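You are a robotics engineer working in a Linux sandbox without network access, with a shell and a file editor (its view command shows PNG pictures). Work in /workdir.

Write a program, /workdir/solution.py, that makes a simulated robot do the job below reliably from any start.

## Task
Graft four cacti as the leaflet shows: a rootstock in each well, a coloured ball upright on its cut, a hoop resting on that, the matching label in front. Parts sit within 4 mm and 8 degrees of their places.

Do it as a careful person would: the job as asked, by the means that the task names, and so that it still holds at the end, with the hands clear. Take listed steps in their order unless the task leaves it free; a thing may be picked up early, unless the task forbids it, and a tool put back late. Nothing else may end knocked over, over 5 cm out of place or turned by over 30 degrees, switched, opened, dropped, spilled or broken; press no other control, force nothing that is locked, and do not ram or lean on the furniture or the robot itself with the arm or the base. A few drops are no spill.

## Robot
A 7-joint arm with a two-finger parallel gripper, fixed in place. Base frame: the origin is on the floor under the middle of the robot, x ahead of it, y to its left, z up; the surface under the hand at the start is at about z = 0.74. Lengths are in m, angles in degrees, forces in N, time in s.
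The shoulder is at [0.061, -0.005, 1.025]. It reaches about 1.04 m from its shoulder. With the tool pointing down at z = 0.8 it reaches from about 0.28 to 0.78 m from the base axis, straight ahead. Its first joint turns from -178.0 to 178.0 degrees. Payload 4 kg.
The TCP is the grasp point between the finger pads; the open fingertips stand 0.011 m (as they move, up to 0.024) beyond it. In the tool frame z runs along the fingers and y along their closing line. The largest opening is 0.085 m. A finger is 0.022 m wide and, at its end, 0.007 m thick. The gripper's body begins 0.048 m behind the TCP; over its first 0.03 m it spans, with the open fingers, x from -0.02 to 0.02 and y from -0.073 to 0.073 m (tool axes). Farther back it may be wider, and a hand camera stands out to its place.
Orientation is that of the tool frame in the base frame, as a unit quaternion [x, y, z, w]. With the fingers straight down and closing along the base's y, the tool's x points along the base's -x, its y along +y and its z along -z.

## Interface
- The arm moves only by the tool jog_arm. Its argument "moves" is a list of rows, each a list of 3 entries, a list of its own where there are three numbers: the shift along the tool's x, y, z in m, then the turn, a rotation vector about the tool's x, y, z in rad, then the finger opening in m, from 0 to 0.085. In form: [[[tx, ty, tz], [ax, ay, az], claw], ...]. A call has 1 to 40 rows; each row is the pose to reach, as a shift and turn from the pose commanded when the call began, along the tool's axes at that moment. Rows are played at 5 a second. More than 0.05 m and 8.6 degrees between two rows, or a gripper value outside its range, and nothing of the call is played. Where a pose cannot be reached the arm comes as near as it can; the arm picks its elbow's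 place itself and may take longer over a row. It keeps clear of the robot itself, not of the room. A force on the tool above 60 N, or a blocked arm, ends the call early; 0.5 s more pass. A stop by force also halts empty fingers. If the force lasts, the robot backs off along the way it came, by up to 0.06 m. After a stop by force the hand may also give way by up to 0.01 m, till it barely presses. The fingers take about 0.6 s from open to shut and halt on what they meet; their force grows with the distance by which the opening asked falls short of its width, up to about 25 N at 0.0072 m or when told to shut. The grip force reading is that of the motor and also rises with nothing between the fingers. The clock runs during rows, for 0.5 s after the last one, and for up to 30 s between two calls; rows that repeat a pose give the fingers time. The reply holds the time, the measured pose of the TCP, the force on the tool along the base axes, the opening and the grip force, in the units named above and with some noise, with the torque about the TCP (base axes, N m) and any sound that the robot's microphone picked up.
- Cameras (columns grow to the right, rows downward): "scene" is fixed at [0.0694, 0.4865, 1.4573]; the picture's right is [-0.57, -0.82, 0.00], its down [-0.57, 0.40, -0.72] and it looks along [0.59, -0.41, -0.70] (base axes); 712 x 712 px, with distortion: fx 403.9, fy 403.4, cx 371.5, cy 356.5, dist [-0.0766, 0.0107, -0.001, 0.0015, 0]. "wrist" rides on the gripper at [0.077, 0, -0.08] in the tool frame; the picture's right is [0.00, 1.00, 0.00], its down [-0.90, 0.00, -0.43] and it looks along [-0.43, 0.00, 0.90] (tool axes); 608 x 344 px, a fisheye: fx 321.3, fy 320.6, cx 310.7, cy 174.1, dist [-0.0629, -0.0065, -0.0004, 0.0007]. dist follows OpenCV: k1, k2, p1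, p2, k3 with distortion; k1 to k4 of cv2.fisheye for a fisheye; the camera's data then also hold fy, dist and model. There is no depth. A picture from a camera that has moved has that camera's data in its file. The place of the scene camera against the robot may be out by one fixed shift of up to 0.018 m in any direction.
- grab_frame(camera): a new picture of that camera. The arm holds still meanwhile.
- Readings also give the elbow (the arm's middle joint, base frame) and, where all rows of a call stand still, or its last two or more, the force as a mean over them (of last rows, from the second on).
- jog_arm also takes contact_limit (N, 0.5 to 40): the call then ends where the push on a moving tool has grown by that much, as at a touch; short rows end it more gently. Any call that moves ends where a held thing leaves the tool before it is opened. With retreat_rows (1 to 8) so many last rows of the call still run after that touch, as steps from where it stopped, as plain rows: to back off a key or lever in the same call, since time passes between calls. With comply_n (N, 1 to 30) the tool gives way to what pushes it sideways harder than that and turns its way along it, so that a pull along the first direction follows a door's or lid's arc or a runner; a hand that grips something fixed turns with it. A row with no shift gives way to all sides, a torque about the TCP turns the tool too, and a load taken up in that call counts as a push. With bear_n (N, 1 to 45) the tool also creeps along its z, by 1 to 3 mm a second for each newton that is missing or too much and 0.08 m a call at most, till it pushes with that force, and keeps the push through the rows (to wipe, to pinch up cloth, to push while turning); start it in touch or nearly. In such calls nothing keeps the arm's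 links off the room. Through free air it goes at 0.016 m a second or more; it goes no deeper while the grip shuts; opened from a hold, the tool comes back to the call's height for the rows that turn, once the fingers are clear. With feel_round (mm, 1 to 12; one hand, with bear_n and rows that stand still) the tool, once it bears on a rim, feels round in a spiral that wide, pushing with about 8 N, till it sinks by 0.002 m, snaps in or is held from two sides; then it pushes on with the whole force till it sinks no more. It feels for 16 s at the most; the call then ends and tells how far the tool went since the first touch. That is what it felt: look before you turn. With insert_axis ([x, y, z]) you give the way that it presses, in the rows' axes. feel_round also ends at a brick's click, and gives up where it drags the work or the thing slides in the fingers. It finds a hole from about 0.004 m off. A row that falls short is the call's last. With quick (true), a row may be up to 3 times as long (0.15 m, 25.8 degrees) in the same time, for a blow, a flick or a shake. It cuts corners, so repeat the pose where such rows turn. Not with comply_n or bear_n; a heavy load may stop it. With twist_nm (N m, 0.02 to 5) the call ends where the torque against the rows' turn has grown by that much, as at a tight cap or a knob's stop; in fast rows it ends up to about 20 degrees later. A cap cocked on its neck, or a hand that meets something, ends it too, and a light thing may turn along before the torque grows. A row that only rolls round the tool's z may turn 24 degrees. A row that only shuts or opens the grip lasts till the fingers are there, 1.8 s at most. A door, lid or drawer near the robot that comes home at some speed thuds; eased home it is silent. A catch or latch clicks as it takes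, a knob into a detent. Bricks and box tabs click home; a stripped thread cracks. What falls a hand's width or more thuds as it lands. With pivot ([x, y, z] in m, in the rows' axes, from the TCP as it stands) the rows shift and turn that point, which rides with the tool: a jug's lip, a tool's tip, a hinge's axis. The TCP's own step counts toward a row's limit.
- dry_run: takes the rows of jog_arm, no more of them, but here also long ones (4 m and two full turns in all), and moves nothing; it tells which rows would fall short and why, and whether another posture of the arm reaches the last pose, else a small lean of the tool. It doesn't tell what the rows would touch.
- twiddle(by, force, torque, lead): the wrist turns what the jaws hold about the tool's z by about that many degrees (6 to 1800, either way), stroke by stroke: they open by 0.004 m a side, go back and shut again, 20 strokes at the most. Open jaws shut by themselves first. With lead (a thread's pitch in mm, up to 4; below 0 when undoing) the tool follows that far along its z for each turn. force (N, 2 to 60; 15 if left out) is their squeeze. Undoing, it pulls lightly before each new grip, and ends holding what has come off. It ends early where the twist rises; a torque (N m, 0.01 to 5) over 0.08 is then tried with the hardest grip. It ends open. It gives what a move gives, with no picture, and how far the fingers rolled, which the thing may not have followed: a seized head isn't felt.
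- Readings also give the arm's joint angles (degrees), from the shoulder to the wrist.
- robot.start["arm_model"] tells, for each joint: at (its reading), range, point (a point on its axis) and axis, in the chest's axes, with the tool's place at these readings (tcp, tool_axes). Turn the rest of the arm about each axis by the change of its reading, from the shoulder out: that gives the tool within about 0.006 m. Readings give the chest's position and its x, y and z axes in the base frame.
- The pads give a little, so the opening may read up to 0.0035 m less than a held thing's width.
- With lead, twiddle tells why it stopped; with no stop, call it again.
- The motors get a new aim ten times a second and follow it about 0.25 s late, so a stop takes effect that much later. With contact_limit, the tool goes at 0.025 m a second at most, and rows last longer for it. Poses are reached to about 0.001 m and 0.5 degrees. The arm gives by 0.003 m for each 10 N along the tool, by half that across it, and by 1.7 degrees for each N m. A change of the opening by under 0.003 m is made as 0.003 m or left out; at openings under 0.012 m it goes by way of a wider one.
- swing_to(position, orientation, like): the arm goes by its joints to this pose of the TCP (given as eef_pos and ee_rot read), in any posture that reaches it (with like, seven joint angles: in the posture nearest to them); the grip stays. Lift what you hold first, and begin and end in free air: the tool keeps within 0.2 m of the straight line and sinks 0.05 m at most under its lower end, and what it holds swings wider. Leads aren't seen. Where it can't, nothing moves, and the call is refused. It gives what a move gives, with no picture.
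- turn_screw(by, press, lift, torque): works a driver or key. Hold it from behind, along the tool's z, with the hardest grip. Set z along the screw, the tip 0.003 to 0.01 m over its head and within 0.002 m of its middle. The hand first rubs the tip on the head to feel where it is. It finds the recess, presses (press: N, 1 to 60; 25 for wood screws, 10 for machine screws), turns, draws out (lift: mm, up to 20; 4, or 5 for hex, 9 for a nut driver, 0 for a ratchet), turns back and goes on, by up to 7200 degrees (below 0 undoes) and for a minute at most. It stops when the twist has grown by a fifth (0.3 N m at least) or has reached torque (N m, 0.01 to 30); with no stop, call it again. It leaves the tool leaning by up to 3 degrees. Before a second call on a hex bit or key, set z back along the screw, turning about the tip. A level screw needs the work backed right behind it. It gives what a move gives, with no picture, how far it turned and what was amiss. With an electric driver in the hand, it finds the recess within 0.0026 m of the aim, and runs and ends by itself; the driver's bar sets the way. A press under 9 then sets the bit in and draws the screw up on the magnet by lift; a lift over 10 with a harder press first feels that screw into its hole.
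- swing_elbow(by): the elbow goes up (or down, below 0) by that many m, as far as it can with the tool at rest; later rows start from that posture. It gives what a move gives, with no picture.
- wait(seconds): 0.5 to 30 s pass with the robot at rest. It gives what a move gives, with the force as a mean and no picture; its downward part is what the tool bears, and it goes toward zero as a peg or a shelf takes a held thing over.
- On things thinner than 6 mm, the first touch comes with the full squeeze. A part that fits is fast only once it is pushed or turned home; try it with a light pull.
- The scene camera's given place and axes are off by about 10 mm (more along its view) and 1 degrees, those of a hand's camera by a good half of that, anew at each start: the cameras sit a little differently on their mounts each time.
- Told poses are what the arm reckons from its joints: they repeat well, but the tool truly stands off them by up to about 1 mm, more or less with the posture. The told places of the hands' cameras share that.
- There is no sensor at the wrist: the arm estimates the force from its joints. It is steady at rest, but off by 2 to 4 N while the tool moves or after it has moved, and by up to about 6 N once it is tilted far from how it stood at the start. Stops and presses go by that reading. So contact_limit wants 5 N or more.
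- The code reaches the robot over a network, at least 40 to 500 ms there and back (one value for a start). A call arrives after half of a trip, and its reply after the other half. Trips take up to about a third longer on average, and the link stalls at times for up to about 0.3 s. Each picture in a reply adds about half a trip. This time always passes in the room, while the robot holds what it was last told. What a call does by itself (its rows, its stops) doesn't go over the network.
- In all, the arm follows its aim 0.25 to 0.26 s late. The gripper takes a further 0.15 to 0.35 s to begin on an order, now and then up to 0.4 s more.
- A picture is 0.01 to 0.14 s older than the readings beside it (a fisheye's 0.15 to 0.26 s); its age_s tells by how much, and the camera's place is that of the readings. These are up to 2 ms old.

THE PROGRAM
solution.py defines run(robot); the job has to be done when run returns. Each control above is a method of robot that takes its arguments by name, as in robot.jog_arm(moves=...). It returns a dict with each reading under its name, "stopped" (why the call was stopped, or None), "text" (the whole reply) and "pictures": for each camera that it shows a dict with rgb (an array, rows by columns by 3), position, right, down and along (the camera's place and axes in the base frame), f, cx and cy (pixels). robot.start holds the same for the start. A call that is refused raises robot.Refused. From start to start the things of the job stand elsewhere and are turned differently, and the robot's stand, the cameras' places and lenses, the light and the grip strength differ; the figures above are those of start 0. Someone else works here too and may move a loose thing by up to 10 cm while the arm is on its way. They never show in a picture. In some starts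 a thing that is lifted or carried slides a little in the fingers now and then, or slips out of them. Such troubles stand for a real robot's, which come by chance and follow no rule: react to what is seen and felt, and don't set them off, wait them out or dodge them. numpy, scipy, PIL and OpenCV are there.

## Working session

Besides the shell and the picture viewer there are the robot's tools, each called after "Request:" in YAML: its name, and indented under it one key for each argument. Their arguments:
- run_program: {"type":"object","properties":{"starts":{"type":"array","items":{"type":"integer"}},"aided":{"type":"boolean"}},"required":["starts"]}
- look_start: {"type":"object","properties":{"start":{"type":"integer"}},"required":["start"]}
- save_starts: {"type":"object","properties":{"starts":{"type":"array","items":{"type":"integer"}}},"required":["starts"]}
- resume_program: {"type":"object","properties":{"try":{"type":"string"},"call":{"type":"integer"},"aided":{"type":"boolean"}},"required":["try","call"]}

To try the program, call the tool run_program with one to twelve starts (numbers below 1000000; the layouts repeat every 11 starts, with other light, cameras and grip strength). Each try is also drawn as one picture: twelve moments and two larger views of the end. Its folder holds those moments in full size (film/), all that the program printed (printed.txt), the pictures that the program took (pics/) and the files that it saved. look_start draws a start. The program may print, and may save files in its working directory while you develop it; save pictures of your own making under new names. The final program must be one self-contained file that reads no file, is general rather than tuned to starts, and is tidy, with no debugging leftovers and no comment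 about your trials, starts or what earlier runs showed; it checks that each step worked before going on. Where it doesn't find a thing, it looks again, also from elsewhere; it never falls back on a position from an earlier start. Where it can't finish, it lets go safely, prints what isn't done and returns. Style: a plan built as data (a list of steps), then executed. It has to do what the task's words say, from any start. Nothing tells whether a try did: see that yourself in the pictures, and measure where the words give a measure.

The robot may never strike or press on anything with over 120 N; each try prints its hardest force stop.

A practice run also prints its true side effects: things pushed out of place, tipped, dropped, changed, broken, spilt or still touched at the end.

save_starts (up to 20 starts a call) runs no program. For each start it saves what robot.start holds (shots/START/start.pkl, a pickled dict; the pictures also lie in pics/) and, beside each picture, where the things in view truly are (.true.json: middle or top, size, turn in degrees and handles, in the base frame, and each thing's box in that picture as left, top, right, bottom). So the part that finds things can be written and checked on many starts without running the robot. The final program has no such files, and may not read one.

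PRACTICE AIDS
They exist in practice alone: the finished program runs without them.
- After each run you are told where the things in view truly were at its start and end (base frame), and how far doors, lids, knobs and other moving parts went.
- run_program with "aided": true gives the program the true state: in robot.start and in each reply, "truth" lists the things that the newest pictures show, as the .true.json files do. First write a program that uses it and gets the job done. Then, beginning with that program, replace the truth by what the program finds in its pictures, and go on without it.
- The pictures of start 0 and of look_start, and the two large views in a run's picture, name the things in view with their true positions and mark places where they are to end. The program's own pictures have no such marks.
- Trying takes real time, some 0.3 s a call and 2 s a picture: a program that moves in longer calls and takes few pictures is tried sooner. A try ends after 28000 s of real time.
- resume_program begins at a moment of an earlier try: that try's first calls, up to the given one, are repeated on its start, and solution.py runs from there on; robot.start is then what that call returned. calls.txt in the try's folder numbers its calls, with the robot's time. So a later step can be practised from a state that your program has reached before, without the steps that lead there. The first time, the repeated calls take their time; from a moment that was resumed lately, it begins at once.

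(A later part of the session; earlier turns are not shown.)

```bash
cd /workdir && cat src/30_block.py src/40_sight.py
```

```text
# ---------------------------------------------------------------- the block and the rack

WOOD_COLOUR = np.array([1.28, 1.0, 0.69])


class Board:
    """A wooden board with a row of four places, each with a slot and two holes."""
    CHAMFER, HOLE, SLOT = 0.0015, (0.0027, 0.0027), (0.0015, 0.0065)

    def __init__(self, top, pitch, slot_x, half_length):
        self.top, self.slot_x, self.half_length = top, slot_x, half_length
        self.row = pitch * np.array([1.5, 0.5, -0.5, -1.5])
        self.marks = [(np.array([x, y, top - self.CHAMFER]), size) for y in self.row
                      for x, size in ((slot_x, self.SLOT), (-LEG_X, self.HOLE), (LEG_X, self.HOLE))]
        xs, ends = np.array([slot_x - 0.014, 0.055]), np.array([-1, 1])
        brackets = box(xs.mean() + 0.012 * ends, (half_length + 0.022) * ends, (TABLE, TABLE + 0.004))
        self.shape = Shape(plain=(box(xs, half_length * ends, (TABLE - 0.02, top)), brackets))


BLOCK = Board(top=0.776, pitch=0.08, slot_x=-0.066, half_length=0.165)
RACK = Board(top=0.770, pitch=0.05, slot_x=-0.090, half_length=0.100)


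def is_wood(rgb):
    red, green, blue = np.moveaxis(rgb, -1, 0)
    return (red > green) & (green > 1.15 * blue) & (green > 0.55 * red) & (red > 40)


def spot_block(view):
    """A rough frame of the block from its row of four dark wells, or None."""
    cell = 0.003
    xs, ys = np.arange(-0.3, 1.1, cell), np.arange(-1.0, 1.0, cell)
    rgb, seen = view.level_map(view.rgb, xs, ys, BLOCK.top)
    light = cv2.GaussianBlur(np.log(rgb[..., 0] + rgb[..., 1] + 10), (0, 0), 1.0)

    def beside(image, distance, angle):
        dx, dy = distance / cell * turn("z", angle)[:2, 0]
        return cv2.warpAffine(image, np.float32([[1, 0, -dx], [0, 1, -dy]]), image.shape[::-1])

    rims = np.sort([beside(light, 0.031, a) - beside(light, 0.016, a) for a in range(0, 360, 30)], 0)
    wood = cv2.blur(is_wood(rgb).astype(np.float32), (21, 21))
    well = (np.clip(rims[:6].mean(0), 0, 0.4) * seen * wood).astype(np.float32)
    best, found = 0.4, None
    for yaw in range(-90, 90, 2):
        row = np.array([beside(well, y, yaw + 90) for y in BLOCK.row])
        score = cv2.GaussianBlur(row.min(0) + row.mean(0), (0, 0), 1.0)
        j, i = np.unravel_index(score.argmax(), score.shape)
        if score[j, i] > best:
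            faces_robot = turn("z", yaw)[:2, 0] @ [xs[i], ys[j]] > 0
            best, found = score[j, i], Frame.upright(xs[i], ys[j], yaw if faces_robot else yaw + 180)
    return found


def find_mark(view, frame, mark, slack):
    """The pixel of a dark hole or slot in clear wood within `slack` of its place, or None."""
    point, (half_x, half_y) = mark
    if unit(view.place - frame.world(point))[2] < 0.7:
        return None
    cell = 0.00025
    nx, ny, reach = (int(length / cell) for length in (half_x + 0.003, half_y + 0.003, slack))
    gx, gy = np.meshgrid(np.arange(-nx, nx + 1) * cell, np.arange(-ny, ny + 1) * cell)
    around = np.linalg.norm([gx / half_x, gy / half_y], 2 if half_x == half_y else np.inf, 0) > 1
    pattern = cv2.GaussianBlur(around.astype(np.float32), (0, 0), 2.0)
    rim = (pattern > 0.99).astype(np.float32)
    xs, ys = (at + np.arange(-n - reach, n + reach + 1) * cell for at, n in zip(point, (nx, ny)))
    rgb, seen = view.level_map(view.rgb, xs, ys, point[2], frame)
    match = cv2.matchTemplate(rgb[..., 0] + rgb[..., 1], pattern, cv2.TM_CCOEFF_NORMED)
    clear = cv2.matchTemplate(np.float32(is_wood(rgb) & seen), rim / rim.sum(), cv2.TM_CCORR)
    _, best, _, (i, j) = cv2.minMaxLoc(match)
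    if best < 0.75 or clear[j, i] < 0.95 or min(i, j) == 0 or max(i, j) == 2 * reach:
        return None
    dx = (i - reach + peak_offset(*match[j, i - 1:i + 2])) * cell
    dy = (j - reach + peak_offset(*match[j - 1:j + 2, i])) * cell
    return view.project(frame.world(point + [dx, dy, 0]))


def find_marks(view, board, frame, slack):
    """A board's holes and slots that the view shows: points in its frame, and their pixels."""
    found = [(mark[0], find_mark(view, frame, mark, slack)) for mark in board.marks]
    found = [[*point, *pixel] for point, pixel in found if pixel is not None]
    return np.hsplit(np.reshape(found, (-1, 5)), [3])


def refine_board(view, board, frame, slack=0.005, least=2):
    """A board's frame as this view shows it, or None if it shows too few of its marks."""
    points, pixels = find_marks(view, board, frame, slack)
    if len(points) < least:
        return None

    def misses(v):
        miss = view.project(Frame.upright(*v).world(points)) - pixels
        return np.append(miss, (v[2] - frame.yaw) * 0.01 / slack)

    fit = least_squares(misses, [*frame.place[:2], frame.yaw], x_scale=[1e-3, 1e-3, 1],
                        loss="soft_l1", f_scale=0.7)
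    return Frame.upright(*fit.x)


def calibrate(views, block):
    """Fit the hand camera's mount and the block's frame to views from several sides."""
    mount = np.zeros(6)
    for slack in (0.03, 0.004):
        sightings = [(view, *find_marks(view, BLOCK, block, slack)) for view in views]
        if sum(len(points) >= 4 for _, points, _ in sightings) < 3:
            raise Trouble("the block's holes are not seen well enough to calibrate the camera")

        def misses(v):
            rows = [v[:3] / 0.01, v[3:6] / 1.0]
            for view, points, pixels in sightings:
                view.correct(v[:6])
                rows.append((view.project(Frame.upright(*v[6:]).world(points)) - pixels).ravel())
            return np.concatenate(rows)

        fit = least_squares(misses, [*mount, *block.place[:2], block.yaw], loss="soft_l1",
                            x_scale=[1e-3] * 3 + [1] * 3 + [1e-3, 1e-3, 1])
        mount, block = fit.x[:6], Frame.upright(*fit.x[6:])
        for view in views:
            view.correct(mount)
    note('calib', np.round(mount[:3] * 1000, 1), np.round(mount[3:], 2), block, [len(s[1]) for s in sightings], np.sqrt(np.mean(fit.fun ** 2)))  # DEV
    if np.median(abs(fit.fun)) > 1.5:
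        raise Trouble("the views of the block do not agree")
    return mount, block


def white_balance(views, block):
    """Gains for red, green and blue that give the block's wood its own colour."""
    bare = block.world([[[x, y, BLOCK.top] for x in np.arange(-0.06, 0.04, 0.005)]
                        for y in BLOCK.row[:-1] - 0.04])
    pixels = [view.project(bare) for view in views]
    colours = np.concatenate([sample(v.rgb, p)[v.sees(p)] for v, p in zip(views, pixels)]) + 1
    darker = colours[colours[:, 1] <= np.median(colours[:, 1])]
    gains = WOOD_COLOUR / np.median(darker / darker[:, 1:2], 0)
    return gains / gains.min()


# ---------------------------------------------------------------- seeing the parts

@dataclass(frozen=True)
class Paint:
    """A colour: its hue, how far that may stray, and its usual and its least saturation."""
    hue: float
    spread: float
    usual: float
    palest: float

    @property
    def tint(self):
        return self.usual * np.exp(1j * np.radians(self.hue))


GROUND = Paint(29, 0, 0.35, 0)
GREEN = Paint(95, 48, 0.4, 0.14)
CLAY = Paint(10, 14, 0.55, 0.3)
BLUE = Paint(211, 25, 0.45, 0.25)
COLOURS = {"red": Paint(1, 9, 0.6, 0.42), "yellow": Paint(44, 8, 0.6, 0.45),
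           "pink": Paint(-22, 14, 0.42, 0.24), "orange": Paint(19, 8, 0.6, 0.45)}


def patches(view, mask, level, size, block):
    """Places on a level where the mask has a patch of about that size, the fullest first."""
    cell = 0.002
    under = block.local(view.place)
    xs, ys = (middle + np.arange(-0.34, 0.34, cell) for middle in under[:2])
    painted, seen = view.level_map(mask, xs, ys, level, block)
    kernel = tuple(int(length / cell) | 1 for length in size)
    filled = cv2.GaussianBlur(cv2.blur(painted * seen, kernel), (0, 0), 3.0)
    peaks = (filled > 0.3) & (filled == cv2.dilate(filled, np.ones((21, 21))))
    rows, columns = np.nonzero(peaks)
    places = []
    for best in np.argsort(-filled[peaks]):
        place = block.world([xs[columns[best]], ys[rows[best]], level])
        if all(apart(place, other) > 0.02 for other in places):
            places.append(place)
    return places[:12]


def silhouette(view, frame, solid, count=60):
    """Points of a convex solid along its outline, and the outward directions in the picture."""
    seen = (frame.world(solid) - view.place) @ view.axes
    flat = seen[:, :2] / np.maximum(seen[:, 2:], 1e-3)
    ring = cv2.convexHull(np.float32(flat), returnPoints=False)[:, 0]
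    ring = np.append(ring, ring[0])
    way = np.append(0, np.cumsum(np.linalg.norm(np.diff(flat[ring], axis=0), axis=1)))
    points, onward = (np.stack([np.interp((np.arange(count) + ahead) / count * way[-1], way, along)
                                for along in solid[ring].T], -1) for ahead in (0.5, 0.55))
    pixels = view.project(frame.world(points))
    normals = unit(view.project(frame.world(onward)) - pixels)[:, ::-1] * [1, -1]
    return points, normals * np.sign(np.sum(normals * (pixels - pixels.mean(0))))


def edge_offsets(view, paint, pixels, normals, reach):
    """How far along each normal the paint ends, and whether it was seen to end there."""
    away = paint.tint - GROUND.tint
    strength = np.float32(np.clip(((view.tint - GROUND.tint) / away).real, -0.5, 1))
    offsets = np.arange(-2 * round(reach) - 6, 2 * round(reach) + 7) / 2
    lines = pixels[:, None] + offsets[:, None] * normals[:, None]
    fall = -np.gradient(cv2.GaussianBlur(sample(strength, lines), (13, 1), 1.6), axis=1)
    inside = sample(cv2.dilate(view.painted(paint), np.ones((3, 3))), lines - 2 * normals[:, None])
    score = fall * inside * view.sees(lines) * np.exp(-0.5 * (offsets / (reach + 1)) ** 2)
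    rows, best = np.arange(len(pixels)), 3 + score[:, 3:-3].argmax(1)
    fine = peak_offset(*(fall[rows, best + k] for k in (-1, 0, 1)))
    return offsets[best] + fine / 2, score[rows, best] > 0.03


def fit_outline(views, shape, paint, start, freedom):
    """Move a shape till its outline lies on the paint's edges.

    `freedom` tells how far it may be off along and about each of its own axes.
    Returns its frame and the share of its visible outline that lies on an edge.
    """
    free = np.append(np.diag(freedom)[np.nonzero(freedom)], [np.zeros(6)], 0)
    steps = np.zeros(len(free))  # the last one lets all edges lie a little further in or out
    for search in (0.010, 0.007, 0.004, 0.002, 0.002):
        frame, targets, exposed = start.nudged(steps @ free), [], 0
        for view, solid in product(views, shape.coloured):
            points, normals = silhouette(view, frame, solid)
            pixels = view.project(frame.world(points))
            scale = view.focal[0] / np.linalg.norm(frame.place - view.place)
            offsets, found = edge_offsets(view, paint, pixels, normals, search * scale)
            beside = frame.world(points) + 0.0005 * normals @ view.axes[:, :2].T
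            visible = view.sees(pixels) & ~view.hidden(beside, shape, frame)
            found, exposed = found & visible, exposed + visible.sum()
            edges = pixels + offsets[:, None] * normals
            targets.append((view, points[found], normals[found], edges[found], 0.5 + 0.0003 * scale))

        def misses(v):
            moved = start.nudged(v @ free)
            return np.concatenate([
                (np.sum((view.project(moved.world(points)) - edges) * normals, 1) + 0.15 * v[-1]) / blur
                for view, points, normals, edges, blur in targets])

        def damped(v):
            miss, knee = misses(v), search / 0.002
            return np.append(v, knee * np.sign(miss) * np.sqrt(np.log1p((miss / knee) ** 2)))

        steps = least_squares(damped, steps, max_nfev=20, ftol=1e-4).x
    return start.nudged(steps @ free), np.sum(abs(misses(steps)) < 1.5) / max(exposed, 30)


def rough_frame(views, probes, around, others):
    """The frame near `around` that puts most of the probes, (paint, points) each, on their paint."""
    cell, sides = 0.003, np.array([60, 60, 54])
    corner = at_height(around - cell * sides / 2, TABLE + 0.001)
    grid = corner + cell * np.moveaxis(np.indices(sides), 0, -1)
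    volumes = [np.zeros(sides) for _ in probes]
    for view in views:
        trust = 0.25 + 0.75 * view.hits(view.clear_of(others), grid)
        for volume, (paint, _) in zip(volumes, probes):
            volume += trust * view.hits(view.painted(paint), grid) / len(views)
    volumes = [volume ** 3 for volume in volumes]

    def scores(places, turns):
        return sum(ndimage.map_coordinates(
            volume, ((places - corner)[..., None] + turns.as_matrix() @ points.T).swapaxes(0, 1) / cell,
            order=1, mode="grid-constant").mean(1) for volume, (_, points) in zip(volumes, probes))

    dice, count = np.random.default_rng(0), 6000
    thickest = np.argsort(ndimage.gaussian_filter(volumes[0], 1.5), axis=None)[-200:]
    turns = Rotation.from_quat(dice.normal(size=(count, 4)))
    places = grid.reshape(-1, 3)[dice.choice(thickest, count)] - turns.apply(probes[0][1].mean(0))
    for kept, spread in ((200, 1.0), (100, 0.7), (50, 0.5), (20, 0.3), (10, 0.2)):
        best = np.argsort(scores(places, turns))[-kept:].repeat(count // kept)
        places = places[best] + dice.normal(0, 0.005 * spread, (count, 3))
        turns = turns[best] * Rotation.from_rotvec(dice.normal(0, 0.2 * spread, (count, 3)))
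    best = scores(places, turns).argmax()
    return Frame(places[best], turns[best].as_matrix())


def align_legs(views, hoop, legs, length, rolls):
    """The hoop, rolled about its bar till the given legs lie on two edges each."""
    edges = np.array([[[x, 0, -z] for z in np.linspace(0.014, length, 50)] for x in legs])
    lights = [cv2.GaussianBlur(np.log(view.rgb + 20), (0, 0), 0.7) for view in views]

    def contrast(frame):
        total, middles = 0.0, frame.world(edges)
        for view, light in zip(views, lights):
            aside = LEG_RADIUS * unit(np.cross(middles - view.place, frame.axes[:, 2]))
            left, right = view.project(middles - aside), view.project(middles + aside)
            across = 0.7 * unit(right - left)
            steps = [cv2.blur(sample(light, p + across) - sample(light, p - across), (5, 1))
                     for p in (left, right)]
            strength = np.sqrt(np.linalg.norm(steps, axis=-1)) * view.sees(left)
            total += np.log(strength.mean(-1) + 0.01).sum()
        return total

    return max((hoop.nudged([0, aside, 0, roll, 0, 0]) for roll in rolls
                for aside in (-0.0005, 0, 0.0005)), key=contrast)


def rib_axis(views, paint, middle, radius):
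    """The line about which a ball's ribs run: its shading changes across them, never along it."""
    normals = unit(np.random.default_rng(0).normal(size=(1, 3000, 3)))
    tangents = np.eye(3)[:, None, None] - normals * np.moveaxis(normals, -1, 0)[..., None]
    slopes = []
    for view in views:
        light, mask = np.log(view.rgb.sum(-1) + 30), cv2.erode(view.painted(paint), np.ones((3, 3)))
        rib = 0.15 * radius * view.focal[0] / np.linalg.norm(view.place - middle)
        fine, coarse = (cv2.GaussianBlur(light * mask, (0, 0), blur)
                        / (cv2.GaussianBlur(mask, (0, 0), blur) + 1e-6) for blur in (0.3 * rib, 0.7 * rib))
        ahead, behind = (np.stack([sample(fine - coarse, view.project(points))[0] for points in
                                   middle + radius * (normals + step * tangents)], -1)
                         for step in (0.04, -0.04))
        facing = normals[0] @ unit(view.place - middle) > 0.55
        slopes.extend((ahead - behind)[facing & view.hits(mask, middle + radius * normals[0])])
    slopes = np.reshape(slopes, (-1, 3))
    return np.linalg.eigh(slopes.T @ unit(slopes))[1][:, 0]
```

```bash
cd /workdir && cat src/50_arm.py src/60_bench.py
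```

```text
# ---------------------------------------------------------------- the arm

FINGER_HALF = 0.011
WIDE_OPEN = 0.085
CAMERA = np.array([0.077, 0.0, -0.08])


def fingertip(opening):
    """How far the fingers reach beyond the TCP."""
    return np.interp(opening, [0.013, 0.03, 0.05, 0.07, 0.085],
                     [0.0244, 0.0237, 0.0213, 0.0163, 0.0111])


def pad_point(width, tilt, depth):
    """The tool point amid the pads that lies `depth` above their lowest corner."""
    sin, cos = abs(np.sin(np.radians(tilt))) + 1e-9, np.cos(np.radians(tilt))
    inward = min(depth / sin / 2, FINGER_HALF)
    return np.array([np.sign(tilt) * (FINGER_HALF - inward), 0,
                     fingertip(width) - (depth - inward * sin) / cos])


@lru_cache(maxsize=None)
def hand_points(width, gap):
    """Tool points that fill the hand, and the room that its fingers need to open by `gap`."""
    inner, outer, tip = width / 2 + 0.002, width / 2 + gap, fingertip(width)
    boxes = [(0.004, (-FINGER_HALF, FINGER_HALF), (inner, outer + 0.012), (tip - 0.036, tip)),
             (0.006, (-0.014, 0.014), (inner, outer + 0.030), (tip - 0.060, tip - 0.036)),
             (0.008, (-0.022, 0.022), (0.0, 0.075), (-0.080, -0.046)),
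             (0.012, (-0.043, 0.043), (0.0, 0.045), (-0.200, -0.080)),
             (0.010, (-0.066, -0.043), (0.0, 0.024), (-0.126, -0.078)),
             (0.010, (0.060, 0.104), (0.0, 0.022), (-0.124, -0.074)),
             (0.012, (0.043, 0.092), (0.0, 0.049), (-0.184, -0.144))]
    points = np.concatenate([box(*(np.linspace(low, high, 2 + int((high - low) / spacing))
                                   for low, high in sides)) for spacing, *sides in boxes])
    return np.concatenate([points, points * [1, -1, 1]])


class Arm:
    """Moves the hand through poses, and keeps track of its pose and of what it holds."""

    def __init__(self, robot):
        self.robot = robot
        self.reading = robot.start
        self.opening = min(float(robot.start["opening"]), WIDE_OPEN)
        self.load = None
        model = robot.start["arm_model"]
        joints = np.array([*model["point"], model["tcp"]]) + robot.start["chest position"]
        self.shoulder = at_height(joints[0], joints[1][2])
        self.upper_arm, self.forearm, self.hand_length = np.linalg.norm(
            np.diff(joints[1::2], axis=0), axis=1)
        self.adopt_measured()

    @property
    def hand(self):
        """The tool frame as measured."""
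        axes = Rotation.from_quat(self.reading["ee_rot"]).as_matrix()
        return Frame(np.array(self.reading["eef_pos"], float), axes)

    def adopt_measured(self):
        self.aim = self.hand
        _, closing, along = self.aim.axes.T
        heading = azimuth(closing) - 90
        tilt = np.degrees(np.arctan2(along @ turn("z", heading)[:, 0], -along[2]))
        pose = Pose(self.aim.place, heading, tilt)
        turns = round((self.reading["joint angles"][6] + 180 - self.posture(pose)[2]) / 360)
        self.pose = replace(pose, heading=heading + 360 * turns)

    def posture(self, pose):
        """With the elbow up: the wrist's distance from the shoulder, its bend and its twist."""
        _, closing, along = pose.axes.T
        wrist = pose.place - self.hand_length * along - self.shoulder
        stretch, bearing = np.linalg.norm(wrist), azimuth(wrist)
        cosine = (stretch ** 2 + self.forearm ** 2 - self.upper_arm ** 2) / (2 * stretch * self.forearm)
        dip = np.arccos(np.clip(cosine, -1, 1)) - np.arcsin(wrist[2] / stretch)
        forearm = np.cos(dip) * unit(at_height(wrist, 0)) - np.sin(dip) * UP
        twist = azimuth([np.cross(forearm, along) @ closing, -forearm @ closing])
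        plain = pose.heading - bearing
        return stretch, np.degrees(np.arccos(forearm @ along)), plain + wrapped(twist - plain)

    def reaches(self, pose):
        stretch, bend, _ = self.posture(pose)
        return 0.28 < stretch < self.upper_arm + self.forearm - 0.014 and 15 < bend < 108

    def wound(self, pose, near, beyond=0):
        """The same pose with the heading nearest `near` that the last joint can turn to.

        By swinging out its elbow the arm gets a little `beyond` that joint's stops.
        """
        twist = self.posture(pose)[2]
        twists = [t for t in (twist + 5) % 360 + np.array([-365, -5, 355])
                  if -5 - beyond <= t <= 355 + beyond]
        return replace(pose, heading=min((pose.heading + t - twist for t in twists),
                                         key=lambda heading: abs(heading - near)))

    def swing(self, pose):
        """Go to a pose in free air with the elbow up."""
        twist = self.posture(self.wound(pose, 0))[2]
        like = [azimuth(pose.place - self.shoulder), 30, 0, 80, 0, 70, np.clip(twist, 10, 350) - 180]
        try:
            self.reading = self.robot.swing_to(
                position=pose.place.tolist(), like=[float(angle) for angle in like],
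                orientation=Rotation.from_matrix(pose.axes).as_quat().tolist())
            self.adopt_measured()
        except self.robot.Refused:
            note('swing refused')  # DEV
            pass
        self.move(pose, beyond=0)

    def path(self, here, goals, speed, beyond=25):
        """Frames five to the second along straight, eased legs through the goals, and the last pose."""
        frames = []
        for goal in goals:
            goal = self.wound(goal, here.heading, beyond)
            shift, spin = goal.place - here.place, goal.heading - here.heading
            lean = goal.leaning - here.leaning
            steps = max(np.linalg.norm(shift) / (0.2 * speed), np.linalg.norm([*lean, spin]) / 7.5)
            paces = np.ones(int(np.ceil(steps + 1e-9)))
            if speed > 0.05 and len(paces) > 1:
                paces = np.concatenate([[0.35], paces, [0.35]])
            for s in np.cumsum(paces) / paces.sum():
                leaning = Rotation.from_rotvec(here.leaning + s * lean, degrees=True).as_matrix()
                upright = Pose(here.place + s * shift, here.heading + s * spin)
                frames.append(Frame(upright.place, leaning @ upright.axes))
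            here = goal
        return frames + frames[-1:], here

    def play(self, goals, speed, beyond=25, **options):
        """Go through the goals; returns why the arm stopped early, or None."""
        frames, last = self.path(self.pose, goals, speed, beyond)
        for first in range(0, len(frames), 40):
            batch = frames[first:first + 40]
            rows = [[row.place.tolist(), Rotation.from_matrix(row.axes).as_rotvec().tolist(),
                     self.opening] for row in (frame.within(self.aim) for frame in batch)]
            self.reading = self.robot.jog_arm(moves=rows, **options)
            stopped = self.reading["stopped"]
            lost = self.load and ("left the tool" in (stopped or "")
                                  or self.reading["opening"] < self.opening + 0.001)
            if stopped or lost:
                self.adopt_measured()
                if lost:
                    self.load = None
                    raise Trouble("it slipped out of the fingers")
                return stopped
            self.aim = batch[-1]
        self.pose = last
        return None

    def move(self, *goals, speed=0.2, beyond=25):
        """Move through free air."""
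        stopped = self.play(goals, speed, beyond)
        if stopped:
            raise Trouble(f"the arm was held up ({stopped})")
        miss = self.hand.within(self.aim)
        twist = Rotation.from_matrix(miss.axes).as_rotvec(degrees=True)
        if np.linalg.norm(miss.place) > 0.008 or np.linalg.norm(twist) > 2.5:
            note('  miss', miss.place, twist, self.pose, self.posture(self.pose), self.reading['joint angles'])  # DEV
            self.adopt_measured()
            raise Trouble("a pose is out of reach")
        self.aim = self.aim.nudged(0.5 * np.append(miss.place, twist))

    def feel_to(self, goal, speed=0.025, force=6.0):
        """Move gently; tells whether the hand met something on its way."""
        return self.play([goal], speed, contact_limit=force) is not None

    def set_fingers(self, opening):
        """Open or shut the fingers; returns the opening that they come to."""
        self.opening = float(np.clip(opening, 0, WIDE_OPEN))
        self.play([self.pose] * 4, 0.05)
        return self.reading["opening"]


# ---------------------------------------------------------------- the bench

TRAVEL_HEIGHTS = (0.94, 0.92, 0.90)

# Hand poses in the block's frame, as x, y, z, heading and tilt.
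FIRST_LOOK = (-0.02, 0.0, 1.0, 20, 0)
CALIBRATION_LOOKS = [(0.0, 0.0, 0.87, 15, 5), (-0.02, 0.0, 0.88, 90, 0),
                     (-0.04, 0.0, 0.87, 180, 0), (-0.02, 0.02, 0.89, 270, 10),
                     (-0.02, 0.0, 0.93, 120, -15), (-0.02, -0.02, 0.93, 10, 20)]


@dataclass(frozen=True, eq=False)
class Thing:
    """A part or a board at a known place."""
    kind: object
    frame: Frame

    @property
    def stands(self):
        return self.frame.lean < self.kind.most_lean

    def distance(self, points):
        return self.kind.shape.distance(self.frame.local(points))


class Bench:
    """The robot, and what it knows about its camera and the things on the table."""

    def __init__(self, robot):
        self.robot = robot
        self.arm = Arm(robot)
        self.mount, self.balance = np.zeros(6), np.ones(3)
        self.boards = {}
        self.seated = {}
        self.loose = []

    @property
    def block(self):
        return self.boards[BLOCK]

    @property
    def parts(self):
        return [*self.seated.values(), *self.loose]

    def pose(self, x, y, z, heading, tilt, board=BLOCK):
        return Pose(self.boards[board].world([x, y, z]), self.boards[board].yaw + heading, tilt)

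    def picture(self, camera="wrist"):
        return self.robot.grab_frame(camera=camera)["pictures"][camera]

    def look(self):
        return View(self.picture(), self.mount, self.balance, list(self.boards.items()))

    def looks(self, poses, beyond=25):
        """Views from each of the poses that the arm can reach."""
        for pose in filter(self.arm.reaches, poses):
            self.travel(pose, WIDE_OPEN, beyond)
            yield self.look()

    def block_sightings(self):
        """Pictures that may show the block, the handiest first."""
        yield self.picture("scene")
        yield self.picture()
        for bearing in (-15, -55, 25, -90, 60):
            self.arm.swing(Pose(turn("z", bearing) @ [0.5, 0, 1.05], bearing + 20, 10))
            yield self.picture()

    def find_block(self):
        """Find the block, and calibrate the hand camera on it."""
        for picture in self.block_sightings():
            self.boards[BLOCK] = spot_block(View(picture))
            if self.block and self.arm.reaches(self.pose(*FIRST_LOOK)):
                self.arm.swing(self.pose(*FIRST_LOOK))
                views = [self.look()]
                rough = spot_block(views[0])
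                self.boards[BLOCK] = rough and refine_board(views[0], BLOCK, rough, 0.015, 6)
                if self.block:
                    break
        else:
            raise Trouble("the block is not found")
        for station in CALIBRATION_LOOKS:
            if self.arm.reaches(self.pose(*station)):
                self.arm.move(self.pose(*station), beyond=0)
                views.append(self.look())
        self.mount, self.boards[BLOCK] = calibrate(views, self.block)
        self.balance = white_balance(views, self.block)

    def rooms(self, points):
        """How near the points come to the table and to each thing on it."""
        things = [*(Thing(*board) for board in self.boards.items()), *self.parts]
        return np.array([min(points[:, 2].min() - TABLE, Shape.NEAR),
                         *(thing.distance(points) for thing in things)])

    def overhang(self, points, work):
        """How far the points reach behind the block and the work, where the leaflet may lean."""
        x, _, z = self.block.local(points).T
        foot = max(0.10, self.block.local(work)[0] + 0.03)
        return max(np.max(x - foot - 0.55 * (z - TABLE)), 0.0)

    def cost(self, pose, tool_points):
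        """How cramped and awkward a pose is; infinite if it can't be taken."""
        above = pose.raised_to(max(pose.place[2] + 0.06, TRAVEL_HEIGHTS[-1]))
        if not (self.arm.reaches(pose) and self.arm.reaches(above)):
            return np.inf
        points = pose.frame.world(tool_points)
        rooms, twist = self.rooms(points), self.arm.posture(pose)[2]
        if rooms.min() < -0.002:
            return np.inf
        return (np.sum(np.maximum(0.004 - rooms, 0) + 0.3 * (Shape.NEAR - rooms))
                + 0.2 * self.overhang(points, pose.place) + 2e-6 * pose.tilt ** 2 + 1e-5 * abs(twist % 360 - 90))

    def vantage(self, target, camera):
        """A pose that puts the camera at a place with the target in its view, or None."""
        def suits(pose):
            x, y, z = (target - camera) @ pose.axes
            return (5 < azimuth([z, -x]) < 33 and abs(azimuth([z, y])) < 32 and self.arm.reaches(pose)
                    and 10 < self.arm.posture(pose)[2] % 360 < 340
                    and not self.overhang(pose.frame.world(hand_points(WIDE_OPEN, 0)), target))

        poses = (Pose.bringing(CAMERA, camera, self.block.yaw + heading, tilt)
                 for heading in (60, 30, 90, 0, 120, -30, 150, 180, -60, 210)
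                 for tilt in (10, 0, 20, -10, 30, 40))
        return next(filter(suits, poses), None)

    def looks_round(self, target):
        """Views of a place from above and from four sides, as far as the arm reaches."""
        outward = turn("z", azimuth(target))
        ring = np.array([[-0.12, -0.12, 0], [-0.12, 0.12, 0], [0, 0, 0], [0.09, 0.09, 0], [0.09, -0.09, 0]])
        for back in (0.0, -0.05, 0.05, -0.1, 0.1, 0.15, 0.2, 0.25):
            cameras = at_height(target, 1.02) + (ring - [back, 0, 0]) @ outward.T
            poses = [pose for camera in cameras if (pose := self.vantage(target, camera))]
            if len(poses) >= 4:
                return list(self.looks(poses, beyond=0))
        return []

    def above(self, pose):
        """The pose, raised till the hand is clear of all that stands on the table."""
        raised = [pose.raised_to(max(z, pose.place[2])) for z in TRAVEL_HEIGHTS]
        return next(filter(self.arm.reaches, raised), raised[-1])

    def travel(self, goal, opening, beyond=0):
        """Take the empty hand up, across and down to a pose."""
        if self.arm.pose.place[2] < self.above(self.arm.pose).place[2] - 0.002:
            self.arm.move(self.above(self.arm.pose))
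        self.arm.opening = opening
        self.arm.move(self.above(goal), goal, beyond=beyond)

    def carry(self, goal, corners):
        """Take the held part round corners (x, y in the block's frame) to a pose, as low as is safe."""
        here, load = self.arm.pose, self.arm.load
        part = load.held.world(load.part.shape.points)

        def room(hand):
            sagging = hand.world(part) - load.part.slide * UP
            return self.rooms(np.concatenate([hand.world(load.hand), sagging])).min()

        enough = min(0.003, room(goal.frame) - 0.002)
        for lift in load.part.hover + np.arange(0, 0.2, 0.006):
            first = here.shifted(lift * UP)
            last = goal.raised_to(max(goal.place[2], first.place[2]))
            way = [pose.shifted(at_height(self.block.world([*corner, 0])
                                          - pose.frame.world(load.held.place), 0))
                   for corner, pose in zip(corners, np.repeat([first, last], len(corners) // 2))]
            if all(room(hand) > enough for hand in self.arm.path(first, [*way, last], 0.05)[0]):
                break
        note('  carry lift', lift, first, last)  # DEV
        self.arm.move(first, speed=0.05)
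        self.arm.move(*way, last, goal, speed=0.12)
```

```bash
cd /workdir && cat src/70_parts.py
```

```text
# ---------------------------------------------------------------- the parts

LANE = -0.145  # parts travel along this line, over the bare table in front of the boards
LEVEL_SHIFTS = (0.02, 0.02, 0, 0, 0, 0)
ANY_WAY = (0.01, 0.01, 0.01, 15, 15, 15)


@dataclass(frozen=True)
class Grip:
    """The pose in which a part is taken, its frame within the hand, and its width there."""
    part: object
    pose: Pose
    held: Frame
    width: float
    grazing: bool = False

    @property
    def hand(self):
        return hand_points(self.width, self.part.gap)

    def setting(self, seat, heading, tilt):
        """The pose that puts the part's foot where it is when it stands at `seat`."""
        foot = -self.part.foot * UP
        return Pose.bringing(self.held.world(foot), seat.world(foot), heading, tilt)

    @property
    def upright_tilt(self):
        """The hand's tilt at which the part is upright."""
        x, _, z = self.held.axes[:, 2]
        return azimuth([-z, -x])

    def standing(self, seat, spin):
        """The pose that stands the part at `seat`, turned by `spin`."""
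        yaw = Pose(np.zeros(3), 0, self.upright_tilt).frame.carrying(self.held).yaw
        return self.setting(seat, seat.yaw + spin - yaw, self.upright_tilt)

    def laying(self, place, direction):
        """The pose that lays the part on the table at `place`, with its top towards `direction`."""
        side = np.sign(self.upright_tilt - self.pose.tilt)
        pose = Pose(np.zeros(3), direction + 90 - 90 * side,
                    self.upright_tilt - side * self.part.lying_lean)
        lying = pose.frame.carrying(self.held)
        lowest = lying.world(self.part.shape.points)[:, 2].min()
        return pose.shifted(place - at_height(lying.world(self.part.middle), lowest))


@dataclass(frozen=True)
class Part:
    """A kind of part, drawn with z up about the point where it is gripped.

    That point is `foot` above its lower end and, when seated, `height` above the board, into
    which the part then reaches by `depth`. It may sag by `slide` in the fingers, which open by
    `gap` on either side of it and are shut by `squeeze` beyond its width.
    """
    colour: str = ""

    most_lean = 8

    def __str__(self):
        return f"{self.colour} {type(self).__name__.lower()}".strip()

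    @property
    def paint(self):
        return COLOURS[self.colour]

    @property
    def probes(self):
        return [(self.paint, np.concatenate([filling(solid) for solid in self.shape.coloured]))]

    @property
    def middle(self):
        return (self.shape.low + self.shape.high) / 2

    @property
    def hover(self):
        return self.depth + self.slide + 0.004

    def seat(self, board, frame, index):
        return frame.nudged([0, board.row[index], board.top + self.height, 0, 0, 0])

    def shows(self, view, frame):
        """The share of the part that has its colour in the picture."""
        paint, points = self.probes[0]
        return view.hits(view.painted(paint), frame.world(points)).mean()

    def fit(self, views, guess, freedom):
        """The part's frame from its outline, or None if that is not seen near the guess."""
        frame, support = fit_outline(views, self.shape, self.paint, guess, freedom)
        note('   fit', self, len(views), frame, support, 'moved', (frame.place - guess.place) * 1000, truly(self, frame))  # DEV
        return frame if support > self.least_support else None

    def sits(self, views, seat, slack=0.0):
        """The part's frame if the views show it at its seat, and else None."""
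        if max(self.shows(view, seat) for view in views) < 0.2:
            return None
        frame = self.fit(views, seat, (0.01, 0.01, 0.002, 0, 0, 0))
        return frame if frame and np.linalg.norm(frame.place - seat.place) < self.play + slack else None

    def make_out(self, views, around, others):
        """The frame of a part that is somewhere near `around` in any attitude, or None."""
        return self.fit(views, rough_frame(views, self.probes, around, others), ANY_WAY)

    def confirm(self, view, thing):
        """The thing's frame if a closer view still shows it, and else None."""
        return thing.frame

    def grip(self, frame, point, tool_point, width, heading, tilt, grazing=False):
        pose = Pose.bringing(tool_point, frame.world(point), heading, tilt)
        return Grip(self, pose, frame.within(pose.frame), width, grazing)

    def fallen_grips(self, frame):
        """Grips across the part's length, in which tilting the hand brings it upright."""
        top = azimuth(frame.axes[:, 2])
        return [grip for heading, tilt in product((top, top + 180), range(-55, 56, 5))
                for grip in self.holds(frame, heading, tilt)]

    def corners(self, start, end):
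        """The way between two frames, all given in the block's frame."""
        return [(min(x, LANE), y) for x, y, _ in (start.place, end.place)]


class Plant(Part):
    """A round part that stands free on the table."""
    spins = range(0, 360, 15)

    def spot(self, view, block, others):
        """The parts of this kind that the view shows standing on the table, the clearest first."""
        paint, points = self.probes[0]
        z, found = TABLE + self.foot, []
        for place in patches(view, view.painted(paint) * view.clear_of(others),
                             z + points[:, 2].mean(), (0.02, 0.02), block):
            frame, support = fit_outline([view], self.shape, self.paint,
                                         Frame.upright(*place[:2], 0, z), LEVEL_SHIFTS)
            if support > self.least_support + 0.15 and self.shows(view, frame) > 0.4:
                found.append((support, frame))
        return [frame for _, frame in sorted(found, key=lambda pair: -pair[0])]

    def confirm(self, view, thing):
        frame = self.fit([view], thing.frame, LEVEL_SHIFTS) if thing.stands else None
        note('   shows', self.shows(view, frame or thing.frame))  # DEV
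        return (frame or thing.frame) if self.shows(view, frame or thing.frame) > 0.45 else None

    def standing_grips(self, frame):
        return [self.grip(frame, np.zeros(3), pad_point(self.width, tilt, self.slide), self.width,
                          heading, tilt)
                for heading, tilt in product(range(0, 360, 10), self.tilts)]

    def holds(self, frame, heading, tilt):
        tool_point = [0, 0, fingertip(self.width) - 0.6 * self.slide]
        yield self.grip(frame, np.zeros(3), tool_point, self.width, heading, tilt)

    def put_in(self, bench, board, index):
        """Lower the held part on to its seat."""
        arm = bench.arm
        frame = refine_board(bench.look(), board, bench.boards[board], least=3) or bench.boards[board]
        note('  board', (frame.place - bench.boards[board].place) * 1000, truly(self, arm.hand.carrying(arm.load.held)))  # DEV
        goal = arm.load.setting(self.seat(board, frame, index), arm.pose.heading, arm.pose.tilt)
        arm.move(goal.shifted(self.hover * UP), speed=0.04)
        met = (arm.feel_to(goal.shifted(self.slide * UP), 0.015)
               or arm.feel_to(goal.shifted(-0.004 * UP), 0.005, 5))
        note('  met', met, (arm.hand.place - goal.place) * 1000)  # DEV
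        if not met or arm.hand.place[2] > goal.place[2] + self.slide + 0.003:
            raise Trouble("it does not come to rest on its seat")


class Rootstock(Plant):
    CACTUS = lathe((0.0, 0.017), (0.045, 0.017), sides=12)
    shape = Shape((lathe((-0.045, 0.020), (0.0, 0.0247)), lathe((-0.0002, 0.0247), (0.0, 0.0247))),
                  (CACTUS,))
    paint, least_support = CLAY, 0.25
    probes = [(GREEN, filling(CACTUS * [0.6, 0.6, 0.7] + 0.005 * UP)),
              (CLAY, lathe(*((z, 0.023 + 0.1 * z) for z in (-0.04, -0.027, -0.014, -0.002)), sides=12))]
    foot, height, depth, play, lying_lean = 0.045, 0.019, 0.026, 0.004, 84
    width, slide, gap, squeeze = 0.050, 0.016, 0.008, 0.006
    tilts = (0, 10, 20, 26, 32, 40, -10, -20, -26, -32, -40)

    def corners(self, start, end):
        return []


class Ball(Plant):
    shape = Shape((lathe((-0.011, 0.010), (-0.006, 0.0133), (0.0, 0.0145), (0.006, 0.0133),
                         (0.011, 0.010), (0.0145, 0.004)),))
    least_support, most_lean = 0.35, 25
    foot, height, depth, play, lying_lean = 0.011, 0.075, 0.0, 0.003, 60
    width, slide, gap, squeeze = 0.030, 0.009, 0.007, 0.005
    tilts = (0, 10, 20, 30, -10, -20, -30)

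    def make_out(self, views, around, others):
        rough = rough_frame(views, self.probes, around, others)
        frame = self.fit(views, rough, ANY_WAY)
        if frame is None:
            return None
        axis = rib_axis(views, self.paint, frame.place, self.width / 2 - 0.001)
        guesses = [Frame(frame.place, turn("z", azimuth(top)) @ turn("y", np.degrees(np.arccos(top[2]))))
                   for top in (axis, -axis) if top[2] > -0.8]
        fits = [fit_outline(views, self.shape, self.paint, guess, (0.01, 0.01, 0.01, 0, 0, 0))
                for guess in guesses]
        note('   ball', fits)  # DEV
        return max(fits, key=lambda fit: fit[1])[0]


class Peg(Part):
    """A part that stands only in the holes of a board."""
    SEARCH = 0.0025 * np.array([[0, 0, 0], [0, 0, 0], [1, 0, 0], [-1, 0, 0], [0, 1, 0], [0, -1, 0],
                                [1, 1, 0], [-1, -1, 0], [2, -1, 0], [-2, 1, 0]])
    spins = (0, 180)
    squeeze = 0.014

    def holds(self, frame, heading, tilt):
        for point, width in self.handles(frame):
            heights = frame.world(point)[2] - np.array([TABLE, RACK.top, BLOCK.top])
            for depth in set(np.minimum(0.8 * heights[heights > 0], 0.008)):
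                yield self.grip(frame, point, pad_point(width, tilt, depth), width, heading, tilt,
                                grazing=depth < 0.003)

    def settle(self, bench, board):
        """With the held part's foot on the board, learn how far it has sagged in the fingers."""
        arm = bench.arm
        frame = arm.hand.carrying(arm.load.held)
        frame = replace(frame, place=at_height(frame.place, board.top + self.foot))
        note('  settle', (frame.within(arm.hand).place - arm.load.held.place) * 1000)  # DEV
        arm.load = replace(arm.load, held=frame.within(arm.hand))

    def put_in(self, bench, board, index):
        """Feel the held part into its holes."""
        arm, heading, tilt = bench.arm, bench.arm.pose.heading, bench.arm.pose.tilt
        for attempt, offset in enumerate(self.SEARCH):
            if attempt < 2:
                view = bench.look()
                self.remeasure(arm, view, board)
                frame = refine_board(view, board, bench.boards[board]) or bench.boards[board]
                note('  board', (frame.place - bench.boards[board].place) * 1000, truly(self, arm.hand.carrying(arm.load.held)))  # DEV
            goal = arm.load.setting(self.seat(board, frame, index), heading, tilt)
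            goal = goal.shifted(frame.axes @ offset)
            above = goal.shifted((self.depth + 0.005 if attempt else self.hover) * UP)
            arm.move(above.raised_to(max(above.place[2], arm.pose.place[2])), above, speed=0.04)
            if not arm.feel_to(goal.shifted((self.depth - 0.007) * UP), 0.006):
                break
            note('  !! missed', (arm.hand.place - goal.place) * 1000, arm.reading['wrist_force'])  # DEV
            arm.move(above, speed=0.04)
            if attempt == 0:
                beside = above.shifted(frame.axes @ self.bare_wood(board))
                arm.move(beside, speed=0.04)
                if arm.feel_to(beside.shifted(-(self.slide + 0.012) * UP), 0.006):
                    self.settle(bench, board)
                arm.move(arm.pose.raised_to(above.place[2]), above, speed=0.04)
        else:
            raise Trouble("it does not find its holes")
        met = arm.feel_to(goal.shifted(0.004 * UP), 0.01)
        if not met and self.press:
            arm.feel_to(goal.shifted(-self.press * UP), 0.004, 5)
        note('  met', met, (arm.hand.place - goal.place) * 1000)  # DEV


class Hoop(Peg):
    shape = Shape((box((-0.0457, 0.0457), (-0.0069, 0.0069), (-0.007, 0.004)),),
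                  (lathe((-0.013, 0.011), (-0.007, 0.011), sides=12),
                   *(lathe((-0.130, LEG_RADIUS), (0.0, LEG_RADIUS), sides=6) + [x, 0, 0]
                     for x in (-LEG_X, LEG_X))))
    paint, least_support = BLUE, 0.4
    foot, height, depth, play, lying_lean = 0.130, 0.104, 0.026, 0.010, 86
    slide, gap, press = 0.022, 0.009, 0.004

    def make_out(self, views, around, others):
        frame = rough_frame(views, self.probes, around, others)
        for rolls in (np.arange(0, 360, 0.7), np.arange(-5, 5, 0.2)):
            frame = self.fit(views, frame, (0.01, 0.01, 0.01, 0, 15, 15))
            if frame is None:
                return None
            frame = align_legs(views, frame, (-LEG_X, LEG_X), 0.095, rolls)
        return frame

    def remeasure(self, arm, view, board):
        frame = arm.hand.carrying(arm.load.held)
        frame = self.fit([view], frame, (0.01, 0.01, 0, 0, 0, 5)) or frame
        legs = [-LEG_X] if arm.load.width > 0.01 else [-np.sign(frame.local(arm.hand.place)[0]) * LEG_X]
        frame = align_legs([view], frame, legs, self.foot - 0.006, np.arange(-7, 7.01, 0.2))
        arm.load = replace(arm.load, held=frame.within(arm.hand))

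    def bar_grip(self, frame, tilt):
        """The grip on the bar just in front of the pad."""
        lean = np.radians(tilt)
        ahead = 0.012 + 0.012 * np.tan(lean) + FINGER_HALF / np.cos(lean)
        return self.grip(frame, [-ahead, 0, 0], [0, 0, 0.007], 0.016, frame.yaw, tilt)

    def standing_grips(self, frame):
        return [self.bar_grip(frame, tilt) for tilt in range(10, 45, 3)]

    def handles(self, frame):
        return [([x, 0, z], 2 * LEG_RADIUS) for x in (-LEG_X, LEG_X) for z in (-0.05, -0.065)]

    def bare_wood(self, board):
        return [0, -0.04 if board is BLOCK else 0.01, 0]

    def settle(self, bench, board):
        """Let a hoop that is held by its bar level itself on its two feet, and grip it anew."""
        arm = bench.arm
        super().settle(bench, board)
        if arm.load.width > 0.01:
            frame, tilt, arm.load = arm.hand.carrying(arm.load.held), arm.load.pose.tilt, None
            arm.set_fingers(0.026)
            seen = self.fit([bench.look()], frame, LEVEL_SHIFTS) or frame
            frame = Frame.upright(*frame.world([frame.local(seen.place)[0], 0, -self.foot])[:2],
                                  frame.yaw, frame.place[2])
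            grip = self.bar_grip(frame, tilt)
            arm.move(grip.pose, speed=0.01)
            close_on(arm, grip)

    def corners(self, start, end):
        """An upright hoop leaves and enters the row between the plants or beside the block."""
        if max(start.lean, end.lean) > self.most_lean:
            return super().corners(start, end)
        (x0, y0, _), (x1, y1, _) = start.place, end.place
        way, limit = np.sign(y1 - y0), BLOCK.half_length + 0.03
        out, back = np.clip([y0 + 0.04 * way, y1 - 0.04 * way], -limit, limit)
        return [(x0, out), (LANE, out), (LANE, back), (x1, back)] if (back - out) * way > 0.05 else []


class Label(Peg):
    shape = Shape((box((-0.001, 0.001), (-0.017, 0.017), (-0.012, 0.012)),
                   box((-0.001, 0.001), (-0.006, 0.006), (-0.051, -0.012))))
    least_support = 0.35
    foot, height, depth, play, lying_lean = 0.052, 0.032, 0.020, 0.004, 90
    slide, gap, press = 0.020, 0.0055, 0.0

    def seat(self, board, frame, index):
        return super().seat(board, frame, index).nudged([board.slot_x, 0, 0, 0, 0, 0])

    def make_out(self, views, around, others):
        frame = super().make_out(views, around, others)
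        for level in (TABLE, RACK.top, BLOCK.top):
            if frame and abs(frame.place[2] - level - 0.001) < 0.003 and abs(frame.axes[2, 0]) > 0.99:
                flat = turn("z", azimuth(frame.axes[:, 2])) @ turn("y", 90)
                return Frame(at_height(frame.place, level + 0.001), flat)
        return frame

    def remeasure(self, arm, view, board):
        """The camera sees a held label edge on, which tells nothing."""

    def standing_grips(self, frame):
        """By its faces, with the hand leaning so that it fits between two hoops."""
        return [self.grip(frame, [0, 0.012, -0.008], [0, 0, fingertip(0)], 0.002, frame.yaw - 90, 19)]

    def handles(self, frame):
        on_edge = abs(frame.axes[2, 1]) > abs(frame.axes[2, 0])
        return [([0, 0, z], 0.002 if on_edge else width) for z, width in ((0.0, 0.034), (-0.035, 0.012))]

    def bare_wood(self, board):
        return [-0.008, 0, 0]
```

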